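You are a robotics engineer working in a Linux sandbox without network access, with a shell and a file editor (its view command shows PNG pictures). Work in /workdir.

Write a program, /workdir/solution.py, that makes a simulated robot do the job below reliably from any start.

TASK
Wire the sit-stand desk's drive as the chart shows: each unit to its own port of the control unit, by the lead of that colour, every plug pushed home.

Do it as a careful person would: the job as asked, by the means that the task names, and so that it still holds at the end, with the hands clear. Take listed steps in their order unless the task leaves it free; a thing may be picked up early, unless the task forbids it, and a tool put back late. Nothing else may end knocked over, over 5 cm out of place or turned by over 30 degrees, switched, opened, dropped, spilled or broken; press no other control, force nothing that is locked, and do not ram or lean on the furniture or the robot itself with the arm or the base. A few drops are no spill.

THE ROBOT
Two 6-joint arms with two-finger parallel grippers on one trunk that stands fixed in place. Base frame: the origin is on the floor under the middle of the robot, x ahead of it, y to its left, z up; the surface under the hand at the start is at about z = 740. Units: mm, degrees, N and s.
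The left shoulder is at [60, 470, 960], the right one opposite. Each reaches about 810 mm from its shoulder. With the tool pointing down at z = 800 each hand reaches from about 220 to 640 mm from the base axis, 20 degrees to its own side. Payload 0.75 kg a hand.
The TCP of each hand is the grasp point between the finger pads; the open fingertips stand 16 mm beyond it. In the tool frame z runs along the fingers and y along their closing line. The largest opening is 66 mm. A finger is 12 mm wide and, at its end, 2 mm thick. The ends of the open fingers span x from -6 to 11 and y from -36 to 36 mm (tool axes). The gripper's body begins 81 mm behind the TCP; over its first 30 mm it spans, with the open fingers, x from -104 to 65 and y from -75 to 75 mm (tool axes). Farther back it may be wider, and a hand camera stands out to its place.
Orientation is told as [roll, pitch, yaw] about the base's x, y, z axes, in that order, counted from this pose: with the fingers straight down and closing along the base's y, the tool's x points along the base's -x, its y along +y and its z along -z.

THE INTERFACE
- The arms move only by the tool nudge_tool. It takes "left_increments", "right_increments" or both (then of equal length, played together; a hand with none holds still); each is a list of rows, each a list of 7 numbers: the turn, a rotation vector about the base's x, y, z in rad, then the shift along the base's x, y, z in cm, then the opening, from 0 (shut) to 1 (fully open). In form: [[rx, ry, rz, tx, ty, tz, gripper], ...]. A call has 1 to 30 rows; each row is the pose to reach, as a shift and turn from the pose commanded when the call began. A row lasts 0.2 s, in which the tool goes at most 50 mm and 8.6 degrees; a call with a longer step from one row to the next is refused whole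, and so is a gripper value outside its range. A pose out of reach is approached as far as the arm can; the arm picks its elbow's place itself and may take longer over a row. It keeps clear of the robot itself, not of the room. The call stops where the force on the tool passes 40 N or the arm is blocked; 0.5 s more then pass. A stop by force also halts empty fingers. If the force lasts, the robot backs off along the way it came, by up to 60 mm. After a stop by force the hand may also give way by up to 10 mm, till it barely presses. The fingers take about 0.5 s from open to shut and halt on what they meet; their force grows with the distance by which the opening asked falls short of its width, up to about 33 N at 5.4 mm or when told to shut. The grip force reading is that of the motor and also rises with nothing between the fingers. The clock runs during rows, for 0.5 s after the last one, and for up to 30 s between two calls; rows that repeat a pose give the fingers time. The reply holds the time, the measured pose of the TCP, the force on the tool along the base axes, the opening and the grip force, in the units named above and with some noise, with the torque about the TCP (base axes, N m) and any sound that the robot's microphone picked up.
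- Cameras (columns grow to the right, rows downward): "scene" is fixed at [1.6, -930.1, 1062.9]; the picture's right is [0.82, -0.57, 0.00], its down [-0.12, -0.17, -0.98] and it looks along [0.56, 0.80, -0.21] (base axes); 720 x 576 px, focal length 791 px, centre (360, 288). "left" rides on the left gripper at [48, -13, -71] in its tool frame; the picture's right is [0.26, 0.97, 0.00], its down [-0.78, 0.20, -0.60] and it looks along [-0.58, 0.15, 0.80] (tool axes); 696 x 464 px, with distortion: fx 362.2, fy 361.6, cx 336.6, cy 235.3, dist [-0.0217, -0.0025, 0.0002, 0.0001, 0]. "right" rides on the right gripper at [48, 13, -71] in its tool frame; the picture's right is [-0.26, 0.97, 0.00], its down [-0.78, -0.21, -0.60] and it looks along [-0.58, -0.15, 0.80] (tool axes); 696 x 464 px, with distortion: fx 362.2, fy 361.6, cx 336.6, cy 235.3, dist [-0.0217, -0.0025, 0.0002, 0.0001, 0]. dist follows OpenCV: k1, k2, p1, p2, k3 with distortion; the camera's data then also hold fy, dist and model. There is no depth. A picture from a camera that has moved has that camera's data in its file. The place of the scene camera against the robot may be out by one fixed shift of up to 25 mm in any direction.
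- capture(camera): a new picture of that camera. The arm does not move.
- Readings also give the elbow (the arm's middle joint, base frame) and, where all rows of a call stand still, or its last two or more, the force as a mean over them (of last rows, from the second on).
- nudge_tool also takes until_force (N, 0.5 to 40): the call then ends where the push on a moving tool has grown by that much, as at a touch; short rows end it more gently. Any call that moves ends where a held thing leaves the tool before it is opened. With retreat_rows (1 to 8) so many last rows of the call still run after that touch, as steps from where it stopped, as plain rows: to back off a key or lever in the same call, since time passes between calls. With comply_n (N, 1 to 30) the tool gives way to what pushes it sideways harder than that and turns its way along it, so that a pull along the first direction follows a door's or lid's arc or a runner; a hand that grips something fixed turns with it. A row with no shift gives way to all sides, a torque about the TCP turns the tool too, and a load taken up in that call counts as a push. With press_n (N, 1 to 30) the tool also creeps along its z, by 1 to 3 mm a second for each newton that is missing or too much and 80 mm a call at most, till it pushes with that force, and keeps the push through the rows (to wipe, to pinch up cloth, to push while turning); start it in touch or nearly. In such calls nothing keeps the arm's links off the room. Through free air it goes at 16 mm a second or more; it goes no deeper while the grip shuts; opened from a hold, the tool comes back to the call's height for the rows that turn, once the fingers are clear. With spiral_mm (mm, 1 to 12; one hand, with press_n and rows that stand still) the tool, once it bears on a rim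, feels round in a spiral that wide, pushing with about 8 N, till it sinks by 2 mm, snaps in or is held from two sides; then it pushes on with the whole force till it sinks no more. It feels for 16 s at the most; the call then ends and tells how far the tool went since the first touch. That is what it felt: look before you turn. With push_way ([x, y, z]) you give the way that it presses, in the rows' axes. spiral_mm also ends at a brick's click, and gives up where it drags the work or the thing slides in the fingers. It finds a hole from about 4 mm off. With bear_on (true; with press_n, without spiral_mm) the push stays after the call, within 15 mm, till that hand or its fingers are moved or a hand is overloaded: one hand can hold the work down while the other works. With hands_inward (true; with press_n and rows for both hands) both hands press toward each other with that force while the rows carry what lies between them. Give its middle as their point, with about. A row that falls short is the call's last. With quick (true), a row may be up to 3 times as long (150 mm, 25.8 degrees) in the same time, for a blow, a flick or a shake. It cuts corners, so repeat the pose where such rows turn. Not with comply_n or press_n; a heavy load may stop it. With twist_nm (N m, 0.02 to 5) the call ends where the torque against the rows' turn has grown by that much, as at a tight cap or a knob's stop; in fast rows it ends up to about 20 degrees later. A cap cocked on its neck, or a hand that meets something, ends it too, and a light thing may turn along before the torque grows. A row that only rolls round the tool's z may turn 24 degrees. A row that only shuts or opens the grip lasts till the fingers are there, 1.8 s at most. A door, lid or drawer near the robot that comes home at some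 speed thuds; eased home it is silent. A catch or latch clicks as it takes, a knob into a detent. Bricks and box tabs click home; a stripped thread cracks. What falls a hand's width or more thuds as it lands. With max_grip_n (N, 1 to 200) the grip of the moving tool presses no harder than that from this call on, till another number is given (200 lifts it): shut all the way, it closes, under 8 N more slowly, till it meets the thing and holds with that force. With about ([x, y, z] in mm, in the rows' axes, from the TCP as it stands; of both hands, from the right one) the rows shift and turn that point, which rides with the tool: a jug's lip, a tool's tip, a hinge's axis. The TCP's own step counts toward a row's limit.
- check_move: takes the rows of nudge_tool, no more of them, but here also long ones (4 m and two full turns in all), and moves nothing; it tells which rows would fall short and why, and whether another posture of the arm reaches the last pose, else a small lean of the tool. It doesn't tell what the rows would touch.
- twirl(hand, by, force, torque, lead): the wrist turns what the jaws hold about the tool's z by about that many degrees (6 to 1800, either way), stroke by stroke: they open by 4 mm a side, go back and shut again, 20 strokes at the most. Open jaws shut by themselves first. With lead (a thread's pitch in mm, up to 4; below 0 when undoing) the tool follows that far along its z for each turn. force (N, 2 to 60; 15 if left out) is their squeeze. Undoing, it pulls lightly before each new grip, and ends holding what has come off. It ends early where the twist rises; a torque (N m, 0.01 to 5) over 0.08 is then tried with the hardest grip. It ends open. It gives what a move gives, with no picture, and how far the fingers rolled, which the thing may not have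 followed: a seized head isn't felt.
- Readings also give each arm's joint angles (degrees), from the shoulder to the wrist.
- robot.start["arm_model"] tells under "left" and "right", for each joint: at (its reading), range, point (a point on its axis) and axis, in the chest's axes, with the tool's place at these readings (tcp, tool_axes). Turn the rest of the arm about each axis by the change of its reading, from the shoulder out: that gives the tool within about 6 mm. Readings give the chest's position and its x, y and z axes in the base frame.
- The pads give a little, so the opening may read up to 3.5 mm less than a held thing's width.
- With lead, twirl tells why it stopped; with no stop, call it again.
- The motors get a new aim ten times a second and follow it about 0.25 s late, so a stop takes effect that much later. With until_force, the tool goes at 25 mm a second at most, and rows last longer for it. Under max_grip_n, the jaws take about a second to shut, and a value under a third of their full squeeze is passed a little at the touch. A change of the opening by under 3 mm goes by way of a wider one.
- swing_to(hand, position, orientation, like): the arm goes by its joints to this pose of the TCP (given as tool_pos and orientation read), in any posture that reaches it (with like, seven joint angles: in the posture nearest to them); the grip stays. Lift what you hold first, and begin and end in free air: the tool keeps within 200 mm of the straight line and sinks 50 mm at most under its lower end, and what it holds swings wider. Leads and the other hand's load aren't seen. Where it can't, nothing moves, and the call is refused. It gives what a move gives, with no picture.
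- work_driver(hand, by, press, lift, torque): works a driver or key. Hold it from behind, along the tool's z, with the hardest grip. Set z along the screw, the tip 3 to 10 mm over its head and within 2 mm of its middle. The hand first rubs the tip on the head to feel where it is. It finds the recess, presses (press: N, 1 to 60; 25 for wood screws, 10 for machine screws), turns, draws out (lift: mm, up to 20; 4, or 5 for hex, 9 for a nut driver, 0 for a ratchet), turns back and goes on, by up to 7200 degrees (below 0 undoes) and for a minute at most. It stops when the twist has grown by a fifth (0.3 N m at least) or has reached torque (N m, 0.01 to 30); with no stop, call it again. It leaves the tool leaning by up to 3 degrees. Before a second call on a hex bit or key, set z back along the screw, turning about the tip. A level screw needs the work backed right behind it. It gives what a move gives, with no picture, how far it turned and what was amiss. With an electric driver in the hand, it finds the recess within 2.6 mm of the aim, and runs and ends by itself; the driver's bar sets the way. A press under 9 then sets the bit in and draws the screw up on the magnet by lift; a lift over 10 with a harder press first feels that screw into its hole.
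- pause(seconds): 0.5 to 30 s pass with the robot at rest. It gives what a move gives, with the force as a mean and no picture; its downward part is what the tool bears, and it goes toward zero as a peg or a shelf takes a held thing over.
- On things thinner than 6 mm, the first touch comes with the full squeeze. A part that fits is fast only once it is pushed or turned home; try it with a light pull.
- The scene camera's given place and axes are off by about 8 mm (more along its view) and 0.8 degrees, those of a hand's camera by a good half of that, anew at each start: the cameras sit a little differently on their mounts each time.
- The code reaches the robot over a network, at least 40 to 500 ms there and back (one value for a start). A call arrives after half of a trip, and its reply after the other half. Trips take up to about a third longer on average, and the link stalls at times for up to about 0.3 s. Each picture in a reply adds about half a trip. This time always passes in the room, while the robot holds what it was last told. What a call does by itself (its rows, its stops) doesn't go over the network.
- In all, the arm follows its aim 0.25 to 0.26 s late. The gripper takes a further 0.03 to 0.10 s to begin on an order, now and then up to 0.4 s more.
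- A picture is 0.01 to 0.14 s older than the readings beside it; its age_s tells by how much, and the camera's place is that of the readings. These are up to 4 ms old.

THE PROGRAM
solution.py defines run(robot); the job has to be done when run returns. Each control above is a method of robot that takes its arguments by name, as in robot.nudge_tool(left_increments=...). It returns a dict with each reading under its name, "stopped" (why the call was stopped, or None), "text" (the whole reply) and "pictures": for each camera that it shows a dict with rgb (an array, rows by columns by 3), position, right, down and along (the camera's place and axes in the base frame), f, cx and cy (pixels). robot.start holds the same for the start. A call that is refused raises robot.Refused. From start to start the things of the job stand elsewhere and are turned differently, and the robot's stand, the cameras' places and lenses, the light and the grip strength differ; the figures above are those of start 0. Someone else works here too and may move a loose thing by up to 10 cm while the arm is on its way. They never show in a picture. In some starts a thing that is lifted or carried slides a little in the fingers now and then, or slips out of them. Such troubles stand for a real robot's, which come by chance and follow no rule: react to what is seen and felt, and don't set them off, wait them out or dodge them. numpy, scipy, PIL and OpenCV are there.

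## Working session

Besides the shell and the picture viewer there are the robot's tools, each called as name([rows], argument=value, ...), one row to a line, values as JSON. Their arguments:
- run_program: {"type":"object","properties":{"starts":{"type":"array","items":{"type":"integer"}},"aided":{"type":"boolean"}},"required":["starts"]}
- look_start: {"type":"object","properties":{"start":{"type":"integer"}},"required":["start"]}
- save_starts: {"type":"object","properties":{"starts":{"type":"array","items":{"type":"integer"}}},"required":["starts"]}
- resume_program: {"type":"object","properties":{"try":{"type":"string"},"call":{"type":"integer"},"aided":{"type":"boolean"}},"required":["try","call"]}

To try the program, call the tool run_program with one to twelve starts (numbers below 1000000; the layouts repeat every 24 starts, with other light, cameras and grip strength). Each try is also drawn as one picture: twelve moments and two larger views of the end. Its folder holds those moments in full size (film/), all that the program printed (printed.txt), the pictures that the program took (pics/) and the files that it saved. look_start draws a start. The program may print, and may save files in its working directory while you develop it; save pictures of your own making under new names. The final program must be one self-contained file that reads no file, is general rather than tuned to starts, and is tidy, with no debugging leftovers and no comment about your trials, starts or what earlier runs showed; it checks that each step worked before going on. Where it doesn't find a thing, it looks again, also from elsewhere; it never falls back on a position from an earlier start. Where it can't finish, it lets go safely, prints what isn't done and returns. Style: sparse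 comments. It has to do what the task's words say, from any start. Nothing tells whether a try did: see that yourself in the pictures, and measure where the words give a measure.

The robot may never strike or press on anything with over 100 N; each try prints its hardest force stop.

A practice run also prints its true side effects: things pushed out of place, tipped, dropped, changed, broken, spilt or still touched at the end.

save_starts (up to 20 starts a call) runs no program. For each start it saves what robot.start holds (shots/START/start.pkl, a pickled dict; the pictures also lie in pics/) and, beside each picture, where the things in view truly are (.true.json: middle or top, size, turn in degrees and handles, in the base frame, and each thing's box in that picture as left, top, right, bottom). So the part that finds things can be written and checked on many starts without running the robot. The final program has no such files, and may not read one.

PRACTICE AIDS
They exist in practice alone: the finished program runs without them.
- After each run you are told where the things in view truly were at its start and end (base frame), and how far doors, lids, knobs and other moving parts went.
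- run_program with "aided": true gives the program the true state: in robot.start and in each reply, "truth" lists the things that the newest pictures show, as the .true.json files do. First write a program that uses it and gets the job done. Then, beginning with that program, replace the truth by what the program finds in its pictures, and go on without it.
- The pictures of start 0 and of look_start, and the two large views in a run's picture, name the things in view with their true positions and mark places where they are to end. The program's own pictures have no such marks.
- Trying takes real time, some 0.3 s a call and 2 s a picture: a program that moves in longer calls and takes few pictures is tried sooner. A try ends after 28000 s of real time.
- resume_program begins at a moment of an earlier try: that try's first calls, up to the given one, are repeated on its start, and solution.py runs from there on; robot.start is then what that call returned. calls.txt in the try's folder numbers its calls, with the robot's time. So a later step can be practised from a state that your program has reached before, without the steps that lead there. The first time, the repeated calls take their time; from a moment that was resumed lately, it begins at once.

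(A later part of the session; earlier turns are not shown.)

```bash
cd /workdir && cat src/p5_job.py
```

```text
LEANS = (9, 12, 15, 20, 25, 30, 35, 40, 45)
BODY_X, BOOT_X = -16, -35
MOST_FAILURES = 7


def grip_on(colour, lean, x=BODY_X, height=1.8):
    """The tool in the frame of a plug that it holds: fingers leaning forward, their ends that high."""
    axes = euler(pitch=-lean) @ DOWN
    lowest = min((axes @ (point - FINGERTIP))[2] for point in FINGER[1:4])
    return pose(np.array([x, 0, height - PLUGS[colour][0][2] / 2 - lowest]) - axes @ FINGERTIP, axes)


def drawn_back(tool, distance):
    return tool @ pose((0, 0, -distance))


class End:
    """One end of a lead: where it is to go and where it was last seen."""

    def __init__(self, name, y, colour, owner):
        self.name, self.colour, self.inner, self.y = name, colour, name != owner, y
        self.socket, self.width = pose((0, y, SOCKET_Z)), PLUGS[colour][0][1]
        self.at, self.known, self.seated, self.home = None, False, False, False
        self.failures = self.misses = 0

    @property
    def level(self):
        return self.at if self.seated else lying(self.colour, *self.at[:2, 3], angles(self.at)[2])


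class Job:
    def __init__(self, robot):
        self.robot, self.belief = robot, Belief(robot.start)
        self.arms = {side: Arm(robot, self.belief, side) for side in SIDES}
        self.ends = [End(*socket) for socket in sockets()]
        self.parked, self.surveys = set(), 0
        for side, arm in self.arms.items():
            arm.study(Picture(robot.start["pictures"][side]))

    def loose(self, colour=None):
        return [end for end in self.ends if not end.seated and colour in (None, end.colour)]

    def look(self, arm, held=None):
        return arm.look([(end.colour, end.at) for end in self.ends if end.seated], held)

    def travel(self, arm, *goals):
        """Moves the empty hand, above the leads."""
        rise = [shifted(arm.tool, z=95 - arm.tool[2, 3])] if arm.tool[2, 3] < 80 else []
        arm.move(*rise, *goals, opening=66, pace=45)

    def park(self, arm):
        if arm.side not in self.parked:
            self.travel(arm, shifted(arm.tool, -20, z=max(5, 140 - arm.tool[2, 3])),
                        inv(self.belief.base()) @ pose((340, 400 * arm.sign, 1000), DOWN))
            self.parked.add(arm.side)

    def use(self, arm):
        for other in self.arms.values():
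            if other is not arm:
                self.park(other)
        self.parked.discard(arm.side)

    def ease(self, arm, goal):
        """How comfortably the arm takes that pose; below 0 it can't."""
        wrist = apply(self.belief.base() @ goal, (0, 0, -200)) - arm.chain.points[1]
        if np.linalg.norm(wrist) > 620:
            return -1
        bearing = -np.degrees(np.arctan2(wrist[1], wrist[0]))
        q = self.belief.joints(arm.side, goal, np.array([bearing, 30, 90, 0, 55, bearing]))
        if q is None or abs(q[3]) > 100:
            return -1
        return min((598 - arm.chain.stretch(q)) / 35, (q[4] - 4) / 16, (165 - abs(q[5])) / 20, 1)

    def survey(self):
        """Looks along the whole table, from other places each time, and notes where the plugs lie."""
        places = ((85, 255, 425), (25, 190, 355, 510), (135, 300, 465))[self.surveys % 3]
        back, seen = max(-215, 270 - self.belief.base()[0, 3]) + 25 * (self.surveys % 2), []
        self.surveys += 1
        for arm in sorted(self.arms.values(), key=lambda arm: arm.side in self.parked):
            self.use(arm)
            for y in places:
                try:
                    self.travel(arm, pose((back, y * arm.sign, 235), euler(pitch=np.degrees((back + 215) / 300)) @ DOWN))
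                except Setback:
                    continue
                plan = Plan(self.look(arm))
                seen += [(colour, found) for colour in PLUGS if self.loose(colour) for found in plan.plugs(colour)]
        for colour in PLUGS:
            ends, found = self.loose(colour), distinct(found for shade, found in seen if shade == colour)
            self.assign(ends, [at for _, at in found[:len(ends)]])

    def assign(self, ends, found):
        def cost(end, at):
            if end.at is None or end.colour != "black":
                return ((at[1, 3] - end.y) / 30) ** 2
            return min(between(at, end.at), 25) + 0.1 * between(at, end.at)

        if len(found) < len(ends) and ends[0].colour == "black" and self.surveys < 3:
            ends, found = [end for end in ends if not end.inner], [at for at in found if abs(at[1, 3]) > 250]
        for end in ends:
            end.known = False
        costs = np.array([[cost(end, at) for at in found] for end in ends]).reshape(len(ends), len(found))
        for i, j in zip(*linear_sum_assignment(costs)):
            ends[i].at, ends[i].known = found[j], True
            print("  ", ends[i].name, ends[i].colour, found[j][:3, 3], angles(found[j]))

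    def next_end(self):
        """The end to do now, so that plugs that are home cover the loose ones least."""
        todo = [end for end in self.ends if end.known and not end.home and end.failures < MOST_FAILURES]

        def harm(first, later):
            x, y = middle(later.at)[:2]
            cover = np.interp(x, (-190, -120, -70), (0, 0.25, 1)) * np.interp(abs(y - first.y), (30, 60), (1, 0))
            usual = first.inner if first.inner != later.inner else (abs(first.y) > abs(later.y)) == first.inner
            same_side = first.y * later.y > 0
            mates = same_side and first.colour == later.colour
            delay = 0.3 * (first.failures > later.failures + 1)
            return cover * (not later.seated) + (not usual) * (0.5 if mates else 0.04 * same_side) + delay

        harms = {(a, b): harm(a, b) for a in todo for b in todo if a is not b}

        @functools.cache
        def best(rest):
            options = [(sum(harms[a, b] for b in rest if b is not a) + best(tuple(b for b in rest if b is not a))[0], a)
                       for a in rest]
            return min(options, key=lambda option: option[0], default=(0, None))

        return best(tuple(todo))[1]

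    def clash(self, end, tool, gap):
        """How deep the hand would reach into the board, the units or the plugs in them, mm."""
        boxes = list(BOARD.solids) + [((-65, other.y - 9, 30), (0, other.y + 9, 50))
                                      for other in self.ends if other.seated and other is not end]
        points, boxes = apply(tool, hand_points(gap))[:, None], np.array(boxes)
        return max(0, np.minimum(points - boxes[:, 0], boxes[:, 1] - points).min(2).max() + 2)

    def choose(self, end):
        """The arm and the grip, and whether these bring the plug home or only to a better place."""
        options, height = [], (1.8, 5.0)[end.misses % 2]
        for x, gap in ((BODY_X, end.width + 12), (BOOT_X, 20)):
            for lean in LEANS:
                grip = grip_on(end.colour, lean, x, height if x == BODY_X else 1.8)
                cost = abs(lean - 15) / 30 + 0.6 * self.clash(end, end.level @ grip, gap) + 0.5 * (x == BOOT_X)
                for arm in self.arms.values():
                    ease = self.ease(arm, end.level @ grip)
                    seat = self.ease(arm, shifted(end.socket, 5) @ grip) if ease > 0 and x == BODY_X else -1
                    if seat > 0:
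                        stubborn = end.misses % 4 == 2 and not end.seated
                        options.append((min(ease, seat) - cost + (-3 if stubborn else 3), arm, grip, True))
                    elif ease > 0 and not end.seated:
                        options.append((ease - cost, arm, grip, False))
            if any(worth > 1 for worth, *_ in options):
                break
        if not options:
            raise Setback("it is out of reach")
        return max(options, key=lambda option: option[0])[1:]

    def locate(self, arm, end, grip):
        """Finds the plug afresh and tells how far it was from where it was last seen."""
        view = shifted(drawn_back(end.level @ grip, 105), -15, z=15)
        self.travel(arm, shifted(view, z=25), view)
        others = [other.at for other in self.loose(end.colour) if other is not end and other.known]
        found = [at for _, at in Plan(self.look(arm)).plugs(end.colour)
                 if all(between(at, other) > min(15, between(at, end.at)) for other in others)]
        at = min(found, key=lambda at: between(at, end.at), default=None)
        if at is None or between(at, end.at) > (25 if end.colour == "black" else 130):
            end.known = False
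            raise Setback("it isn't where it was")
        moved, end.at = between(at, end.at), at
        print("found", round(moved, 1), at[:3, 3], angles(at))
        return moved

    def follow(self, arm, end):
        picture = self.look(arm)
        fit = fit_plug(picture, end.colour, inv(picture.camera) @ end.at, spread(2, 2, 0.8, 3, 1.5, 3), (9, 6, 4, 3, 2), picture.fingers)
        print("follow", round(fit.share, 2), log(inv(end.at) @ picture.camera @ fit.at))
        if fit.share > 0.4 and not end.seated:
            end.at = picture.camera @ fit.at

    def grasp(self, arm, end, grip, by_boot):
        """Takes hold of the plug and gives its pose in the tool's frame."""
        def over(distance):
            return drawn_back(end.level @ grip, distance)

        arm.move(over(70), over(48), opening=20 if by_boot else end.width + 12)
        arm.move(over(34))
        arm.move(over(24))
        self.follow(arm, end)
        end.misses += 1
        for distance in (15, 9, 4, 0):
            arm.move(over(distance), pace=7)
        offset = log(inv(end.level) @ arm.tool @ inv(grip))
        arm.grip(0)
        print("gap", arm.gap, "offset", offset)
        if not (2 < arm.gap < 14 if by_boot else end.width - 3 < arm.gap < end.width + 0.7):
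            raise Setback("the fingers missed it")
        end.misses = 0
        return inv(exp(offset * (1, 0, 1, 0, 1, 0)) @ grip)

    def lay(self, arm, end, grip):
        """Puts the held plug down in the open, near its socket."""
        def cost(spot):
            crowd = sum(np.interp(np.hypot(0.4 * (spot[0, 3] + 20 - other.at[0, 3]), spot[1, 3] - other.at[1, 3]), (25, 55), (1, 0))
                        for other in self.ends if other is not end and other.at is not None)
            return crowd + abs(spot[1, 3] - end.y) / 150 + abs(spot[0, 3] + 110) / 150 + 9 * (self.ease(arm, spot @ grip) < 0.2)

        spot = min((lying(end.colour, x, end.y + y, 0) for x in (-100, -135, -170) for y in range(-160, 161, 20)), key=cost)
        print("lay", spot[:3, 3])
        arm.move(self.lifted(arm), shifted(spot @ grip, z=50), shifted(spot @ grip, z=12), pace=20, free=False)
        arm.move(shifted(spot @ grip, z=3), pace=5, free=False)
        end.at = spot

    def lifted(self, arm):
        x, _, z = arm.tool[:3, 3]
        return shifted(arm.tool, min(0, -90 - x), z=max(0, 65 - z))

    def check(self, arm, end, held):
        """Where the plug sits in the fingers now: as it was gripped, unless it has plainly slid."""
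        if arm.gap < end.width - 5:
            end.known = False
            raise Setback("it slipped out")
        picture = self.look(arm, (end.colour, held))
        tool = inv(self.belief.mount(arm.side))
        near = picture.silhouette(tool, finger_hulls(arm.gap)[2 * (arm.sign < 0):][:2], 1)
        firm, slid = (fit_plug(picture, end.colour, tool @ held, cov, levels, near) for cov, levels in (
            (spread(0.7, 0.4, 0.7, 0.5, 1, 0.6), (6, 4, 3, 2)), (spread(4, 0.4, 2, 0.5, 9, 1), (14, 10, 7, 5, 3, 2))))
        print("check", *[x for fit in (firm, slid) for x in (round(fit.share, 2), log(inv(tool @ held) @ fit.at))])
        if slid.share > max(firm.share + 0.12, 0.45):
            print("SLID")
            return (inv(tool) @ slid.at,) * 2
        return held, inv(tool) @ firm.at if firm.share > 0.4 else held

    def press(self, arm, end, held):
        """Pushes along the socket, harder where it sticks. Tells whether the plug snapped home."""
        def depth():
            return (arm.tool @ held)[0, 3]

        force, stops, arm.snapped = 0.0, 0, False
        for _ in range(20):
            before = depth()
            stops += not arm.push(held, force, shifted(end.socket, min(before + 2.2, 2.5)) @ inv(held))
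            print("push", force, log(inv(end.socket) @ arm.tool @ held), arm.force)
            force += 3.5 * (depth() - before < 1)
            if arm.snapped or stops > 2 or depth() > 4.5 or force > (28 if depth() > 3 - PLUGS[end.colour][1][0] else 8):
                break
        arm.push(held, 0)
        return arm.snapped

    def draw_out(self, arm, end, held):
        tip = PLUGS[end.colour][1][0]
        for force in (0, 5, 10, 15, 20, 24):
            x = (arm.tool @ held)[0, 3]
            if x < -tip + 2:
                break
            arm.push(held, -force - 0.01, shifted(end.socket, x - 3) @ inv(held))
        else:
            arm.push(held, 0)
            end.at, end.seated = shifted(end.socket, min(0, (arm.tool @ held)[0, 3])), True
            raise Setback("it sticks in the socket")
        arm.move(shifted(arm.tool, -15), shifted(end.socket, -tip - 44) @ inv(held), pace=5, free=False)

    def insert(self, arm, end, gripped):
        tip, held = PLUGS[end.colour][1][0], gripped

        def at(x, y=0.0, z=0.0):
            return shifted(end.socket, x - tip, y, z) @ inv(held)

        arm.move(self.lifted(arm), at(-60, z=20), at(-50, z=5), at(-42), pace=20)
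        for aside in ((0, 0), (0, 0), (0, 1.3), (0, -1.3), (1.2, 0), (-1.2, 0)):
            for steps in ((-36, -30), (-25, -20, -16, -12)):
                for x in steps:
                    arm.move(at(x, *aside), pace=7)
                gripped, held = self.check(arm, end, gripped)
            held = held @ pose((0, -aside[0], -aside[1]))
            for x in (-8, -5, -2):
                arm.move(at(x), pace=7)
                print(x, log(inv(end.socket) @ arm.tool @ held), arm.force)
            if self.press(arm, end, held):
                end.at, end.seated, end.home = end.socket, True, True
                return
            print("NO SNAP")
            self.draw_out(arm, end, held)
        raise Setback("it won't go in")

    def release(self, arm, end):
        arm.grip(min(66, arm.gap + 10))
        arm.move(shifted(drawn_back(arm.tool, 20), z=10), pace=10, free=False)
        arm.move(shifted(drawn_back(arm.tool, 20), z=12), opening=66)

    def verify(self, picture, end):
        """Judges from a picture whether the plug is home."""
        cov = spread(1, 0.7, 0.7, 1, 1.5, 1)
        fits = [fit_plug(picture, end.colour, inv(picture.camera) @ shifted(end.socket, -out), cov, (3, 2), picture.fingers)
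                for out in (0, 4, 8)]
        best = max(fits, key=lambda fit: fit.share + 0.1 * (fit is fits[0]))
        x = (picture.camera @ best.at)[0, 3]
        print("seat", end.name, [(round(fit.share, 2), round((picture.camera @ fit.at)[0, 3], 1)) for fit in fits], best.count)
        if best.count < 40:
            return
        if best.share < 0.25:
            end.seated = end.home = end.known = False
        elif x < -2.5:
            end.at, end.home = shifted(end.socket, x), False

    def connect(self, end):
        for _ in range(3):
            arm, grip, whole = self.choose(end)
            print("====", end.name, end.colour, arm.side, round(-angles(grip[:3, :3] @ DOWN)[1]), whole, grip[:3, 3])
            self.use(arm)
            if end.seated:
                self.travel(arm, drawn_back(end.at @ grip, 90))
            if end.seated or self.locate(arm, end, grip) < 12:
                break
        try:
            held = self.grasp(arm, end, grip, apply(grip, FINGERTIP)[0] < -28)
            if end.seated:
                self.press(arm, end, held)
                end.at, end.home = end.socket, True
            else:
                arm.move(shifted(arm.tool, 0.3 * min(0, -70 - end.at[0, 3]), z=10), pace=6)
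                self.carry(arm, end, grip, held, whole)
        finally:
            self.release(arm, end)
        if end.home:
            self.verify(self.look(arm), end)

    def carry(self, arm, end, grip, held, whole):
        try:
            if whole:
                self.insert(arm, end, held)
        finally:
            if arm.gap < 1.5 or "left the tool" in str(arm.reply["stopped"]):
                end.known = False
            elif not end.seated:
                self.lay(arm, end, grip)

    def inspect(self):
        """A last look at every plug that is thought to be home."""
        for y in (390, 235, 60, -60, -235, -390):
            views = [(self.ease(arm, view) - abs(lean - 20) / 40, arm, view) for arm in self.arms.values() for lean in LEANS
                     for view in [drawn_back(pose((0, y, SOCKET_Z)) @ grip_on("red", lean), 85)]]
            _, arm, view = max(views, key=lambda option: option[0])
            self.use(arm)
            self.travel(arm, view)
            picture = self.look(arm)
            for end in self.ends:
                if end.home and abs(end.y - y) < 50:
                    self.verify(picture, end)

    def work(self):
        inspections = 0
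        while True:
            end = self.next_end()
            wanted = [end for end in self.ends if not end.home and end.failures < MOST_FAILURES]
            if end and all(other.known or other.at is None for other in wanted):
                try:
                    self.connect(end)
                except Setback as trouble:
                    print(f"{end.name}: {trouble}")
                end.failures += not end.home
            elif wanted:
                self.survey()
                for end in wanted:
                    end.failures += 2 * (not end.known)
                    end.at = end.at if end.known else None
            elif inspections < 3:
                before = [end.home for end in self.ends]
                self.inspect()
                inspections += 3 if before == [end.home for end in self.ends] else 1
            else:
                return


def run(robot):
    job = Job(robot)
    try:
        job.work()
    except (Setback, robot.Refused) as trouble:
        print(f"Had to stop: {trouble}")
    for arm in sorted(job.arms.values(), key=lambda arm: arm.tool[2, 3]):
        try:
            job.park(arm)
        except (Setback, robot.Refused):
            arm.grip(66)
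    left = [end.name for end in job.ends if not end.home]
    print(f"Not plugged in: {', '.join(left)}." if left else "All twelve plugs are home.")
```

```bash
cd /workdir && cat dev/debug_tail.py dev/lib.py dev/sec.sh dev/pushes.py dev/t_hand.py dev/t_slip.py build.sh; ls runs; ls runs/014_start2 | head -20
```

```text
import pickle as _pickle
import traceback as _traceback
np.set_printoptions(suppress=True, precision=2, linewidth=200)
_LOG, _MOVES, _TEXT, _print = [], [], [], print
Arm.force = property(lambda self: np.array(self.reply[self.side + "_contact_force"]))


def print(*args):
    line = " ".join(str(a) for a in args)
    _TEXT.append(line)
    if ":" in line and not line.startswith("  ") or line.startswith(("All", "NO SNAP", "SLID", "lay")):
        _print(line[:1500])


class _Recorder:
    def __init__(self, robot):
        self.robot, self.Refused, self.start = robot, robot.Refused, robot.start
        _LOG.append(("start", {}, self.slim(robot.start)))

    def slim(self, reply):
        out = dict(reply)
        out["pictures"] = {k: {a: b for a, b in v.items() if a != "rgb"} for k, v in reply.get("pictures", {}).items()}
        return out

    def __getattr__(self, name):
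        def call(**kw):
            reply = getattr(self.robot, name)(**kw)
            _LOG.append((name, kw, self.slim(reply)))
            if name == "capture":
                print("   [pic %d]" % sum(l[0] == "capture" for l in _LOG), "call", len(_LOG) - 1, kw["camera"])
            else:
                extra = [t for t in reply["text"].split("chest axes")[1].split("\n")[1:] if not t.startswith("stops so")]
                if extra:
                    print("   !!", len(_LOG) - 1, reply["clock"], extra)
            return reply
        return call


_send, _run = Arm.send, run


def _logged_send(self, commands, openings, **options):
    before = self.q
    ok = _send(self, commands, openings, **options)
    _MOVES.append(dict(side=self.side, u=commands[-1], way=self.way, before=before, q=self.q, lead=self.lead.copy(), call=len(_LOG) - 1,
                       tool=self.tool, base=self.belief.base(), force=self.force, free=self.command(self.q, self.way)))
    return ok


Arm.send = _logged_send
_study, _PICS = Arm.study, []


def _logged_study(self, picture, plugs=(), held=None):
    before = self.tool
    _study(self, picture, plugs, held)
    _PICS.append(dict(n=sum(l[0] == "capture" for l in _LOG), call=len(_LOG) - 1, side=self.side, q=self.q, camera=picture.camera, mount=self.belief.mount(self.side),
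                      gap=self.gap, held=held, plugs=list(plugs), jump=log(inv(before) @ self.tool), board=picture.board and (picture.board.share, picture.board.count)))
    if not picture.board or np.abs(_PICS[-1]["jump"][:3]).max() > 1:
        print("   board", _PICS[-1]["board"], _PICS[-1]["jump"])
    return picture


Arm.study = _logged_study


def run(robot):
    try:
        _run(_Recorder(robot))
    except Exception:
        print(_traceback.format_exc()[-1400:])
    finally:
        open("debug.txt", "w").write("\n".join(_TEXT))
        _pickle.dump((_LOG, _MOVES, _PICS), open("log.pkl", "wb"))
import glob,os,sys,json,pickle
for f in sorted(glob.glob('/workdir/src/p*.py')): exec(compile(open(f).read(),f,'exec'))
sys.path.insert(0,'/workdir/dev')
from mont import mont
np.set_printoptions(suppress=True,precision=2,linewidth=200)
def shot(f):
    d=json.load(open(f.replace('.png','.json'))); d['rgb']=cv2.imread(f)[...,::-1].copy(); return d
def canvas(pic,gamma=.7): return np.ascontiguousarray((255*(pic.rgb[...,::-1]/255.)**gamma).astype(np.uint8))
def overlay(im,fit,col=(0,255,0),s=1):
    for u in fit.visible()[1]: cv2.circle(im,tuple(np.round((u+.5)*s-.5).astype(int)),1,col,-1) if s>1 else cv2.rectangle(im,tuple(np.round(u).astype(int)),tuple(np.round(u).astype(int)+[1,0]),col)
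    return im
def outline(im,mask,col=(255,0,255)):
    cv2.drawContours(im,cv2.findContours(mask,cv2.RETR_LIST,cv2.CHAIN_APPROX_NONE)[0],-1,col,1); return im
def toolpose(r,side): return pose(r[side+'_tool_pos'],euler(*r[side+'_orientation'])@DOWN)
def start_pic(i,side):
    st=pickle.load(open(f'/workdir/shots/{i}/start.pkl','rb'))
    pic=Picture(st['pictures'][side]); given=inv(toolpose(st,side))@pic.read
    Ad=adjoint(given); cov=Ad@spread(3,3,4,1,1,1)@Ad.T
    f=Fit(pic,finger_shape(st[side+'_finger_gap']),inv(given),cov,'black')
    f.search_outline((12,8,6,4,3,2),cap=.15).refine((4,3,2,2))
    pic.covered=pic.silhouette(f.at,finger_hulls(st[side+'_finger_gap']),4)
    return st,pic,f
def torques(chain,r,side,mean=False):
    at=read_tool(r,side); q=chain.sharpen(at,np.array(r[side+'_joint angles'])[JOINTS]); S=chain.slope(q); R=at[:3,:3]
    F=np.array(r.get(side+'_mean force',r[side+'_contact_force']) if mean else r[side+'_contact_force']); T=np.array(r[side+'_ft_torque'])
    return q,-(S[:3].T@(R.T@F)*180/np.pi/1000+S[3:].T@(R.T@T))
def commands(LOG,side,chain):
    aim=read_tool(LOG[0][2],side); out={}
    for i,(n,k,r) in enumerate(LOG):
        if n=='nudge_tool' and side+'_increments' in k:
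            row=np.array(k[side+'_increments'][-1]); aim=pose(aim[:3,3]+10*row[3:6],Rotation.from_rotvec(row[:3]).as_matrix()@aim[:3,:3])
            if r['stopped']: aim=read_tool(r,side)
        if n!='capture': out[i]=chain.solve(aim,np.array(r[side+'_joint angles'])[JOINTS])
    return out
class Run:
    def __init__(self,name):
        self.dir=f'/workdir/runs/{name}'; self.LOG,self.MOVES,self.PICS=pickle.load(open(self.dir+'/log.pkl','rb'))
        self.files=[f for f in sorted(glob.glob(self.dir+'/pics/*.png'),key=lambda f:int(os.path.basename(f).split('_')[0])) if '/000_' not in f]
        self.by={p['n']:p for p in self.PICS if p['n']}
    def pic(self,n):
        p=self.by[n]; pic=Picture(shot(self.files[n-1])); pic.camera=p['camera']; tool=inv(p['mount'])
        pic.fingers=pic.silhouette(tool,finger_hulls(p['gap']),4); pic.covered=pic.fingers.copy()
        for c,at in p['plugs']: pic.covered|=pic.silhouette(inv(pic.camera)@at,plug_hull(c),5)
        return pic,p
def zoom(pic,fits,centre,half=(110,90),s=2,gamma=.55):
    im=cv2.resize(canvas(pic,gamma),None,fx=s,fy=s,interpolation=cv2.INTER_CUBIC)
    for f,col in zip(fits,((0,255,0),(0,0,255),(255,0,0))): overlay(im,f,col,s)
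    u,v=np.clip(np.array(centre).astype(int),half,pic.size-half)
    return im[(v-half[1])*s:(v+half[1])*s,(u-half[0])*s:(u+half[0])*s]
sec () 
{ 
    awk -v n="$2" -v k="${3:-1}" '/^====/{on=($0~n); if(on)c++; on=on&&c==k} on' runs/$1/debug.txt | grep -v -E "^   board" | sed 's/(the readings.*//; s/np.float64//g' | cut -c1-140
}
import re,sys,numpy as np
for run in sys.argv[1:]:
    name=None; rows=[]; out=[]
    for line in open(run+'/debug.txt'):
        if line.startswith('===='): name=' '.join(line.split()[1:]).split(' True')[0]
        v=[float(x) for x in re.findall(r'-?\d+\.?\d*',line)]
        if line.startswith('-8 '): rows=[]; free=np.array(v[7:9]); snap=False
        if line.startswith('-2 '): free=np.array(v[7:9])
        if 'heard: snap' in line: snap=True
        if line.startswith('push'): rows.append(v)
        if line.startswith('NO SNAP') or (line.startswith('push') and snap):
            r=np.array(rows); pre=r[:-1] if len(r)>1 else r
            out.append('%-30s %s F=%4.1f max extra=%4.1f last depths %s'%(name,'snap' if snap else 'NO  ',r[-1,0],(free[0]-pre[:,7]).max(),r[-3:,1])); snap=False
    print(run); print('\n'.join(out[:17]))
exec(open('/workdir/dev/lib.py').read())
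ims=[];labs=[]
for spec in sys.argv[1:]:
    name,ns=spec.split(':'); r=Run(name)
    for n in map(int,ns.split(',')):
        pic,p=r.pic(n); c,held=p['held']; tool=inv(p['mount'])
        near=pic.silhouette(tool,finger_hulls(p['gap'])[2*(p['side']=='right'):][:2],1)
        fits=[fit_plug(pic,c,tool@held,cov,lv,near) for cov,lv in ((spread(0.7,0.4,0.7,0.5,1,0.6),(6,4,3,2)),(spread(4,0.4,2,0.5,9,1),(14,10,7,5,3,2)))]
        print(name,n,*[x for f in fits for x in (round(f.share,2),log(inv(tool@held)@f.at))])
        ims.append(zoom(pic,fits,pic.project(apply(tool@held,(-14,0,0))),(85,105))); labs.append(f'{name} {n}')
mont(ims,4,labels=labs)
exec(open('/workdir/dev/lib.py').read())
import time
def search_edges(self, levels, count, cap):
    points, _, _, normal, kind, weight, _ = self.visible()
    blurred = {level: cv2.GaussianBlur(self.picture.tone, (0, 0), 0.5 * level) for level in set(levels)}
    tint = unit(np.array(TINTS[self.colour], np.float32))
    weight = np.where(kind == OUTLINE, weight, TIPW * weight)
    def score(poses, level):
        uv = self.picture.project(apply(poses, points))
        change = np.subtract(*(self.picture.sample(blurred[level], uv + k * level * normal) for k in (-0.7, 0.7)))
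        size = np.linalg.norm(change, axis=-1)
        rise = np.tanh(np.where(kind == OUTLINE, np.maximum(change @ tint, UNS * size), size) / cap)
        return np.where(self.picture.shows(uv, self.covered), rise, 0.3) @ weight / weight.sum()
    return self.search(score, levels, count)
UNS=float(sys.argv[6]); TIPW=float(sys.argv[1]); CAP=float(sys.argv[2]); N=int(sys.argv[3]); LV=eval(sys.argv[4])
rng=np.random.default_rng(1); res={}; t0=time.time(); bad=[]
for name in ('014_start2','014_start9','014_start8'):
    r=Run(name); prev=None
    for n,p in r.by.items():
        if not p['held'] or (prev is not None and n==prev+1): prev=None if p['held'] else prev; continue
        prev=n
        pic,p=r.pic(n); c,held=p['held']; tool=inv(p['mount'])
        near=pic.silhouette(tool,finger_hulls(p['gap'])[2*(p['side']=='right'):][:2],1)
        firm=fit_plug(pic,c,tool@held,spread(0.7,0.4,0.7,0.5,1,0.6),(6,4,3,2),near)
        if firm.share<0.54: continue
        about=adjoint(pose(MIDDLE))
        for k in range(3):
            prior=firm.at@exp(about@(rng.normal(size=6)*(4,.3,3,.3,7,.4)))
            fits=[search_edges(Fit(pic,PLUG_SHAPES[c],prior,about@spread(5,.4,3.5,.5,8,.7)@about.T,c,near),LV,N,CAP).refine((3,2,2)) for _ in range(int(sys.argv[5]))]
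            f=max(fits,key=lambda f:f.score)
            e=log(inv(firm.at)@f.at); ok=abs(e[2])<2.5 and abs(e[4])<6
            res.setdefault(c,[]).append((ok,*e[[0,2,4]],f.share-firm.share))
            if not ok: bad.append((name[-1],n,c,e[[0,2,4]].round(0),round(f.share-firm.share,2)))
for c,v in res.items():
    v=np.array(v); g=v[v[:,0]>0]; print(c,len(v),'ok %.2f'%v[:,0].mean(),'mean',g[:,1:].mean(0),'std',g[:,1:].std(0))
print(sys.argv[1:],'%.2f s'%((time.time()-t0)/sum(map(len,res.values()))),bad[:6])
#!/bin/sh
cd /workdir
cat src/p*.py > solution.py
[ "$1" = final ] || cat dev/debug_tail.py >> solution.py
python3 -m py_compile solution.py && wc -l solution.py
003_start0
004_start0
005_start0
006_start2
007_start2
008_start0
009_start0
010_start0
011_start2
012_start2
013_start2
013_start8
013_start9
014_start2
014_start8
014_start9
calls.txt
debug.txt
film
film.png
log.pkl
pics
printed.txt
solution.py
```

```bash
cd /workdir && . dev/sec.sh; sec 014_start2 M2 | cut -c1-200; sec 014_start2 USB | cut -c1-200; python dev/pushes.py runs/014_start2
```

```text
==== M2 black right 15 True [-13.83   0.    10.63]
   [pic 22] call 136 right
found 0.7 [-40.99 -35.76   6.36] [  0.8   -0.18 -15.7 ]
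   [pic 23] call 140 right
follow 0.87 [ 0.43 -0.45  0.03 -3.11 -0.44 -0.58]
gap 19.1 offset [ 0.45 -0.54  0.02  0.03 -0.05  0.01]
   [pic 24] call 150 right
check 0.64 [-0.62 -0.4   0.3   0.07 -0.97 -0.23] 0.58 [-1.01 -0.44  0.41 -0.02  0.54 -0.53]
   [pic 25] call 155 right
check 0.67 [-0.58 -0.58  0.3   0.01 -1.04 -0.49] 0.33 [ -5.75  -0.44   5.63   0.11 -11.07   0.17]
-8 [-18.7    0.33   0.15   0.03   0.17   0.13] [-14.  -14.5   2. ]
-5 [-17.17  -0.35  -0.44   0.01   0.09   0.13] [-14.4 -13.5   3.7]
-2 [-13.06   0.47   0.37   0.02  -0.12   0.14] [-14.8 -14.7   2.2]
push 0.0 [-10.18   0.11  -0.45   0.03  -0.12   0.14] [-15.3 -13.7   3.2]
push 0.0 [-8.13  0.81 -0.38 -0.06 -0.01  0.12] [-17.4 -16.6   3.2]
push 0.0 [-7.69  0.77 -0.41 -0.23  0.19  0.07] [-19.4 -17.1   4.3]
push 3.5 [-7.36  0.44 -0.46 -0.24  0.51 -0.23] [-21.  -16.7   3.2]
push 7.0 [-4.33 -0.14 -0.54 -0.15  0.3  -0.3 ] [-15.   -9.6  -0.9]
push 7.0 [-4.   -0.1  -0.57 -0.32  0.51 -0.44] [-25.2 -19.4  -0.9]
push 10.5 [-3.72 -0.31  0.11 -0.32  0.6  -0.55] [-29.2 -19.8  -3.6]
push 14.0 [-2.78 -0.46  0.92 -0.24  0.52 -0.52] [-29.7 -17.9  -4.6]
push 17.5 [-0.87 -0.43  2.42 -0.04  0.4  -0.67] [-11.1   3.2  -6.3]
   !! 168 214.3 ['stopped in row 3 (right hand): the force on the tool passed its limit at 40 N 
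push 17.5 [-0.12  0.07  2.55  0.04  0.21 -0.74] [11.8 11.7  1. ]
   !! 169 215.7 ['stopped in row 3 (right hand): the force on the tool passed its limit at 40 N 
push 21.0 [ 3.79  0.    6.81  0.14 -0.32 -0.8 ] [9.8 8.8 0.2]
push 21.0 [ 5.77 -1.18  8.25  0.21 -0.61 -0.88] [-24.2  -8.4 -10.7]
NO SNAP
   !! 174 222.1 ['stopped in row 3 (right hand): the force on the tool passed its limit at 40 N 
   [pic 26] call 179 right
check 0.27 [ 0.27 -0.34  0.49  0.02  0.16  0.4 ] 0.31 [ -9.23  -0.26  -2.21  -0.15 -13.     0.89]
   [pic 27] call 184 right
check 0.23 [ 1.22 -0.3   1.01  0.02  0.21  0.3 ] 0.75 [-7.2   0.02 -6.74 -0.06  6.59 -0.1 ]
SLID
-8 [-19.91   0.94   0.65  -0.14   0.25  -0.1 ] [15.  17.9 -5.8]
-5 [-14.64   0.7    1.55   0.21  -0.26  -0.04] [-13.  -13.3   2.7]
-2 [-12.76   0.06  -0.57  -0.31  -0.03   0.04] [-14.1 -13.8   1.2]
push 0.0 [-10.37   0.22  -0.59  -0.23  -0.02  -0.02] [-12.6 -13.6   1.9]
push 0.0 [-9.72  0.4  -0.7  -0.31  0.09 -0.05] [-12.3 -12.6   3.5]
push 3.5 [-8.55  0.68 -0.66 -0.29  0.41  0.15] [-20.1 -17.7   3. ]
push 3.5 [-7.56 -0.01 -0.76 -0.29  0.41  0.15] [-14.9 -11.1   2.3]
push 7.0 [-5.32 -0.04 -0.77 -0.02  0.29 -0.14] [-10.3  -3.4   2. ]
push 7.0 [-5.08 -0.05 -0.76 -0.02  0.2  -0.14] [-22.5 -16.8   1.5]
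push 10.5 [-4.52  0.2  -0.61  0.01  0.49 -0.03] [-25.6 -17.3  -1.6]
push 14.0 [-3.31  0.04  0.09  0.27  0.48 -0.52] [-17.9  -6.   -1.4]
push 14.0 [-2.38  0.25  0.59  0.38  0.36 -0.58] [-21.4  -9.9  -2.3]
   !! 197 249.6 ['heard: snap']
push 17.5 [ 0.5  -0.35  1.87  0.63  0.17 -0.17] [-21.9  -8.5  -5.6]
   [pic 28] call 202 right
seat M2 [(0.56, (1.8)), (0.46, (-4.0)), (0.35, (-9.0))] 102
==== USB white right 20 True [-15.15   0.    12.56]
   [pic 62] call 431 right
found 2.3 [-133.93 -180.77    5.33] [-1.66 -0.95 27.54]
   [pic 63] call 435 right
follow 0.73 [ 0.54 -0.06  0.65  2.13  0.2   0.67]
gap 15.9 offset [-0.18 -0.09 -0.51 -0.02 -0.04  0.02]
   [pic 64] call 445 right
check 0.56 [-0.72 -0.31  1.    0.04 -0.83 -0.1 ] 0.64 [-1.67  0.13  3.35  0.06 -5.2   0.26]
   [pic 65] call 450 right
check 0.56 [-0.74 -0.28  1.01  0.03 -0.83 -0.03] 0.59 [-0.6  -0.32  1.22  0.06 -2.76  0.07]
-8 [-18.49   0.43   0.33  -0.02  -0.1    0.17] [-14.9 -16.9   2.9]
-5 [-15.84  -0.06   0.98  -0.12   0.01   0.13] [-14.3 -17.7   3.2]
-2 [-13.49   0.66   0.46  -0.11   0.01  -0.16] [-15.3 -18.2   2.7]
push 0.0 [-11.12   0.38   0.14  -0.1    0.01  -0.16] [-16.2 -17.7   2.8]
push 0.0 [-8.84  0.01 -0.28 -0.1   0.02 -0.16] [-16.  -18.4   1.6]
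push 0.0 [-7.97  0.63 -0.12 -0.1   0.14 -0.16] [-16.7 -19.6   2.3]
push 3.5 [-7.54  0.64 -0.17 -0.18  0.34 -0.09] [-17.6 -16.3   1.5]
push 7.0 [-4.83 -0.29 -0.57 -0.09  0.24  0.04] [-25.5 -22.7   1.4]
push 7.0 [-4.26 -0.05 -0.54 -0.23  0.53 -0.02] [-28.8 -23.4   1.3]
push 10.5 [-3.96 -0.17 -0.54 -0.23  0.54 -0.11] [-21.6 -13.2   0.8]
   !! 461 574.6 ['stopped in row 3 (right hand): the force on the tool passed its limit at 40 N 
push 14.0 [-3.42  0.23 -0.33 -0.18  0.45 -0.29] [14.7 16.9  2.3]
   !! 462 575.8 ['heard: snap']
push 17.5 [ 0.67 -1.45  1.22  0.11  0.03 -0.08] [-20.   -6.  -12.7]
   [pic 66] call 467 right
seat USB [(0.71, (-0.1)), (0.63, (-1.0)), (0.39, (-7.0))] 101
runs/014_start2
DC red left 15                 snap F=14.0 max extra=13.3 last depths [-3.63 -2.63  1.53]
M1 black left 25               snap F=17.5 max extra=10.2 last depths [-2.14 -1.74  1.6 ]
KEYS blue right 15             snap F=17.5 max extra=11.4 last depths [-3.19 -2.79  0.39]
M2 black right 15              NO   F=21.0 max extra=14.9 last depths [-0.12  3.79  5.77]
M2 black right 15              snap F=17.5 max extra=11.5 last depths [-3.31 -2.38  0.5 ]
SENSE yellow left 40           NO   F= 7.0 max extra= 0.4 last depths [-10.21  -9.95  -9.85]
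SENSE yellow left 40           snap F=21.0 max extra= 9.4 last depths [-2.07 -1.17  1.93]
bump sensor yellow left 15     snap F=14.0 max extra=17.1 last depths [-3.03 -2.54  1.63]
power supply red left 15       snap F=10.5 max extra=12.0 last depths [-2.74 -2.54  1.61]
left column black left 9       NO   F=21.0 max extra=18.9 last depths [-0.26 -0.4  -0.42]
left column black left 9       snap F=10.5 max extra=15.4 last depths [-2.79 -0.7   0.68]
USB white right 20             snap F=17.5 max extra=13.5 last depths [-3.96 -3.42  0.67]
charge pad white right 15      snap F=10.5 max extra=12.3 last depths [-4.19 -1.55  0.56]
keypad blue right 9            snap F=10.5 max extra=14.9 last depths [-4.21 -3.36 -0.18]
right column black right 9     snap F=10.5 max extra=14.4 last depths [-2.96 -2.66  0.98]
```

View /workdir/runs/014_start2/film.png

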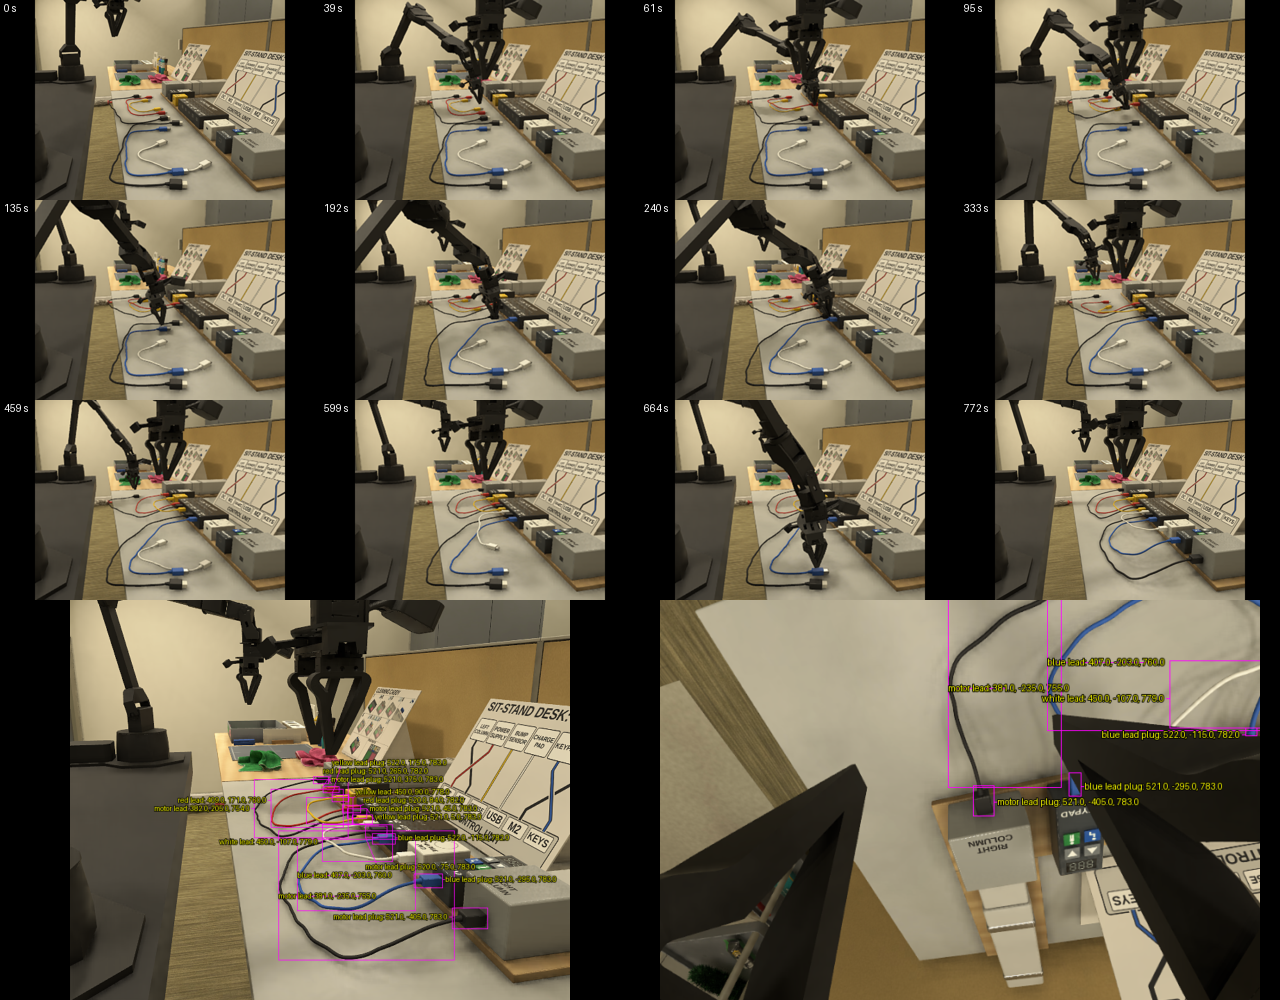

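```bash
cd /workdir && python dev/t_hand.py 014_start2:25,65,27,64 && cat dev/mont.py && grep -n "nudge\|capture" runs/014_start2/calls.txt | sed -n 1,5p; sed -n 1,60p runs/014_start2/printed.txt | cut -c1-250
```

```text
014_start2 25 0.65 [-0.57 -0.58  0.29  0.01 -1.03 -0.49] 0.47 [-3.66 -0.12  1.79  0.08  7.34  0.48]
014_start2 65 0.56 [-0.74 -0.28  1.01  0.02 -0.82 -0.03] 0.63 [-2.13  0.29  3.41  0.02 -3.39  0.24]
014_start2 27 0.26 [ 1.1  -0.05  2.66 -0.02 -1.07  0.46] 0.64 [-6.12 -0.36 -7.73 -0.31  5.41  0.25]
014_start2 64 0.55 [-0.72 -0.3   1.    0.04 -0.81 -0.07] 0.62 [-1.65  0.13  3.34  0.07 -5.22  0.27]
import cv2,sys,numpy as np
def mont(ims,cols=2,out='/tmp/m0.png',scale=1,labels=None):
    ims=[cv2.imread(x) if isinstance(x,str) else x for x in ims]
    if scale!=1: ims=[cv2.resize(i,None,fx=scale,fy=scale,interpolation=cv2.INTER_AREA if scale<1 else cv2.INTER_CUBIC) for i in ims]
    h=max(i.shape[0] for i in ims); w=max(i.shape[1] for i in ims)
    rows=(len(ims)+cols-1)//cols
    M=np.zeros((rows*h,cols*w,3),np.uint8)
    for k,i in enumerate(ims):
        M[k//cols*h:k//cols*h+i.shape[0],k%cols*w:k%cols*w+i.shape[1]]=i
        if labels: cv2.putText(M,str(labels[k]),(k%cols*w+4,k//cols*h+16),0,0.5,(0,255,0),1)
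    cv2.imwrite(out,M)
if __name__=='__main__':
    import os
    mont(sys.argv[3:],int(sys.argv[1]),scale=float(sys.argv[2]),labels=[os.path.basename(x) for x in sys.argv[3:]])
1:1 6.0 s nudge_tool
2:2 7.7 s nudge_tool
3:3 7.8 s capture
4:4 12.2 s nudge_tool
5:5 12.4 s capture
NO SNAP
SLID
NO SNAP
bump sensor: it isn't where it was
NO SNAP
charge pad: it isn't where it was
SLID
All twelve plugs are home.
```

View /tmp/m0.png

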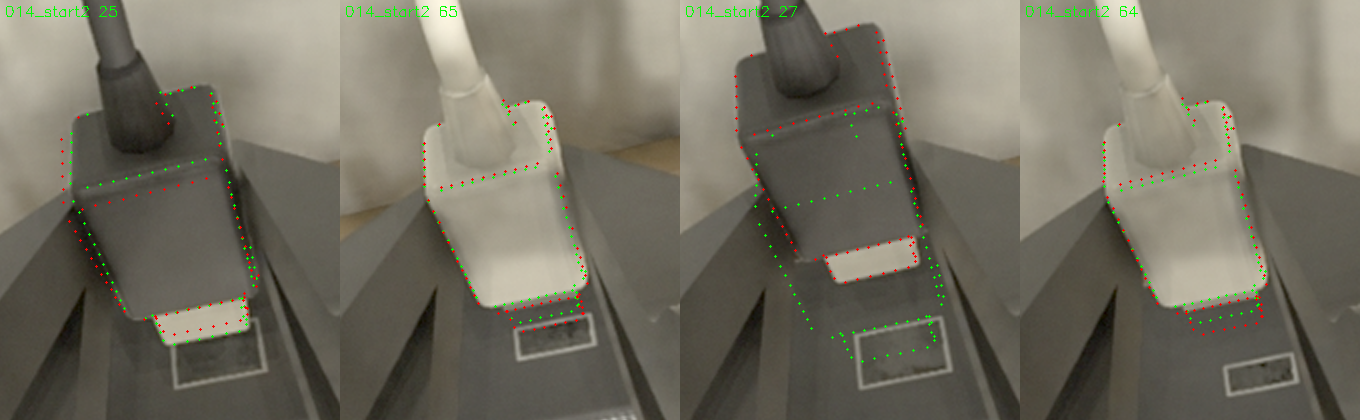

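```bash
cd /workdir && cat dev/layouts.py | head -40; ls /tmp/*.png | head -30; ls shots | wc -l
```

```text
exec(open('/workdir/dev/lib.py').read())
ims=[]
COL=dict(motor=(0,0,0),red=(0,0,255),yellow=(0,190,220),blue=(255,0,0),white=(150,150,150))
for i in range(24):
    things={}
    for f in glob.glob(f'shots/{i}/pics/*.true.json'):
        d=json.load(open(f)); d=d if isinstance(d,list) else d['things']
        for t in d: things[(t['name'],tuple(t.get('centre',())))]=t
    if i==0: print(set(k[0] for k in things)); print([t for t in things.values() if t['name']=='control unit'])
    cu=[t for t in things.values() if t['name']=='control unit']
    o=np.array(cu[0]['centre'][:2])-(55,0) if cu else None
    if o is None:
        st=pickle.load(open(f'shots/{i}/start.pkl','rb')); b=Belief(st)
        class R: start=st
        for s in SIDES: Arm(R,b,s).study(Picture(st['pictures'][s]))
        o=b.base()[:2,3]
    im=np.full((190,520,3),245,np.uint8); P=lambda p:(int(260-(p[1])/2),int(30-(p[0])/2))
    for y,h,*_ in UNITS.values(): cv2.rectangle(im,P((50,y+h)),P((0,y-h)),(200,200,200),-1)
    for n,y,c,_ in sockets(): cv2.circle(im,P((4,y)),4,COL[c if c!='black' else 'motor'],-1)
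    for t in things.values():
        c=COL.get(t['name'].split()[0])
        if t['name'].endswith('lead'): cv2.polylines(im,[np.array([P(np.array(p[:2])-o) for p in t['corners']])],False,c,1) if 0 else None
        if t['name'].endswith('lead plug'):
            p=np.array(t['centre'][:2])-o; a=np.radians(t['yaw']+90); d=np.array([np.cos(a),np.sin(a)])
            cv2.line(im,P(p-12*d),P(p+20*d),c,7); cv2.line(im,P(p-60*d),P(p),c,1)
    cv2.line(im,P((-275,600)),P((-275,-600)),(0,150,0),1); cv2.putText(im,'%d  %d,%d'%(i,*o),(2,186),0,.45,(0,100,0),1); cv2.rectangle(im,(0,0),(519,189),(0,0,0),1)
    ims.append(im)
mont(ims,3)
/tmp/m0.png
/tmp/m1.png
/tmp/m2.png
24
```

```bash
cd /workdir && python dev/layouts.py >/dev/null; ls /tmp/m0.png
```

```text
/tmp/m0.png
```

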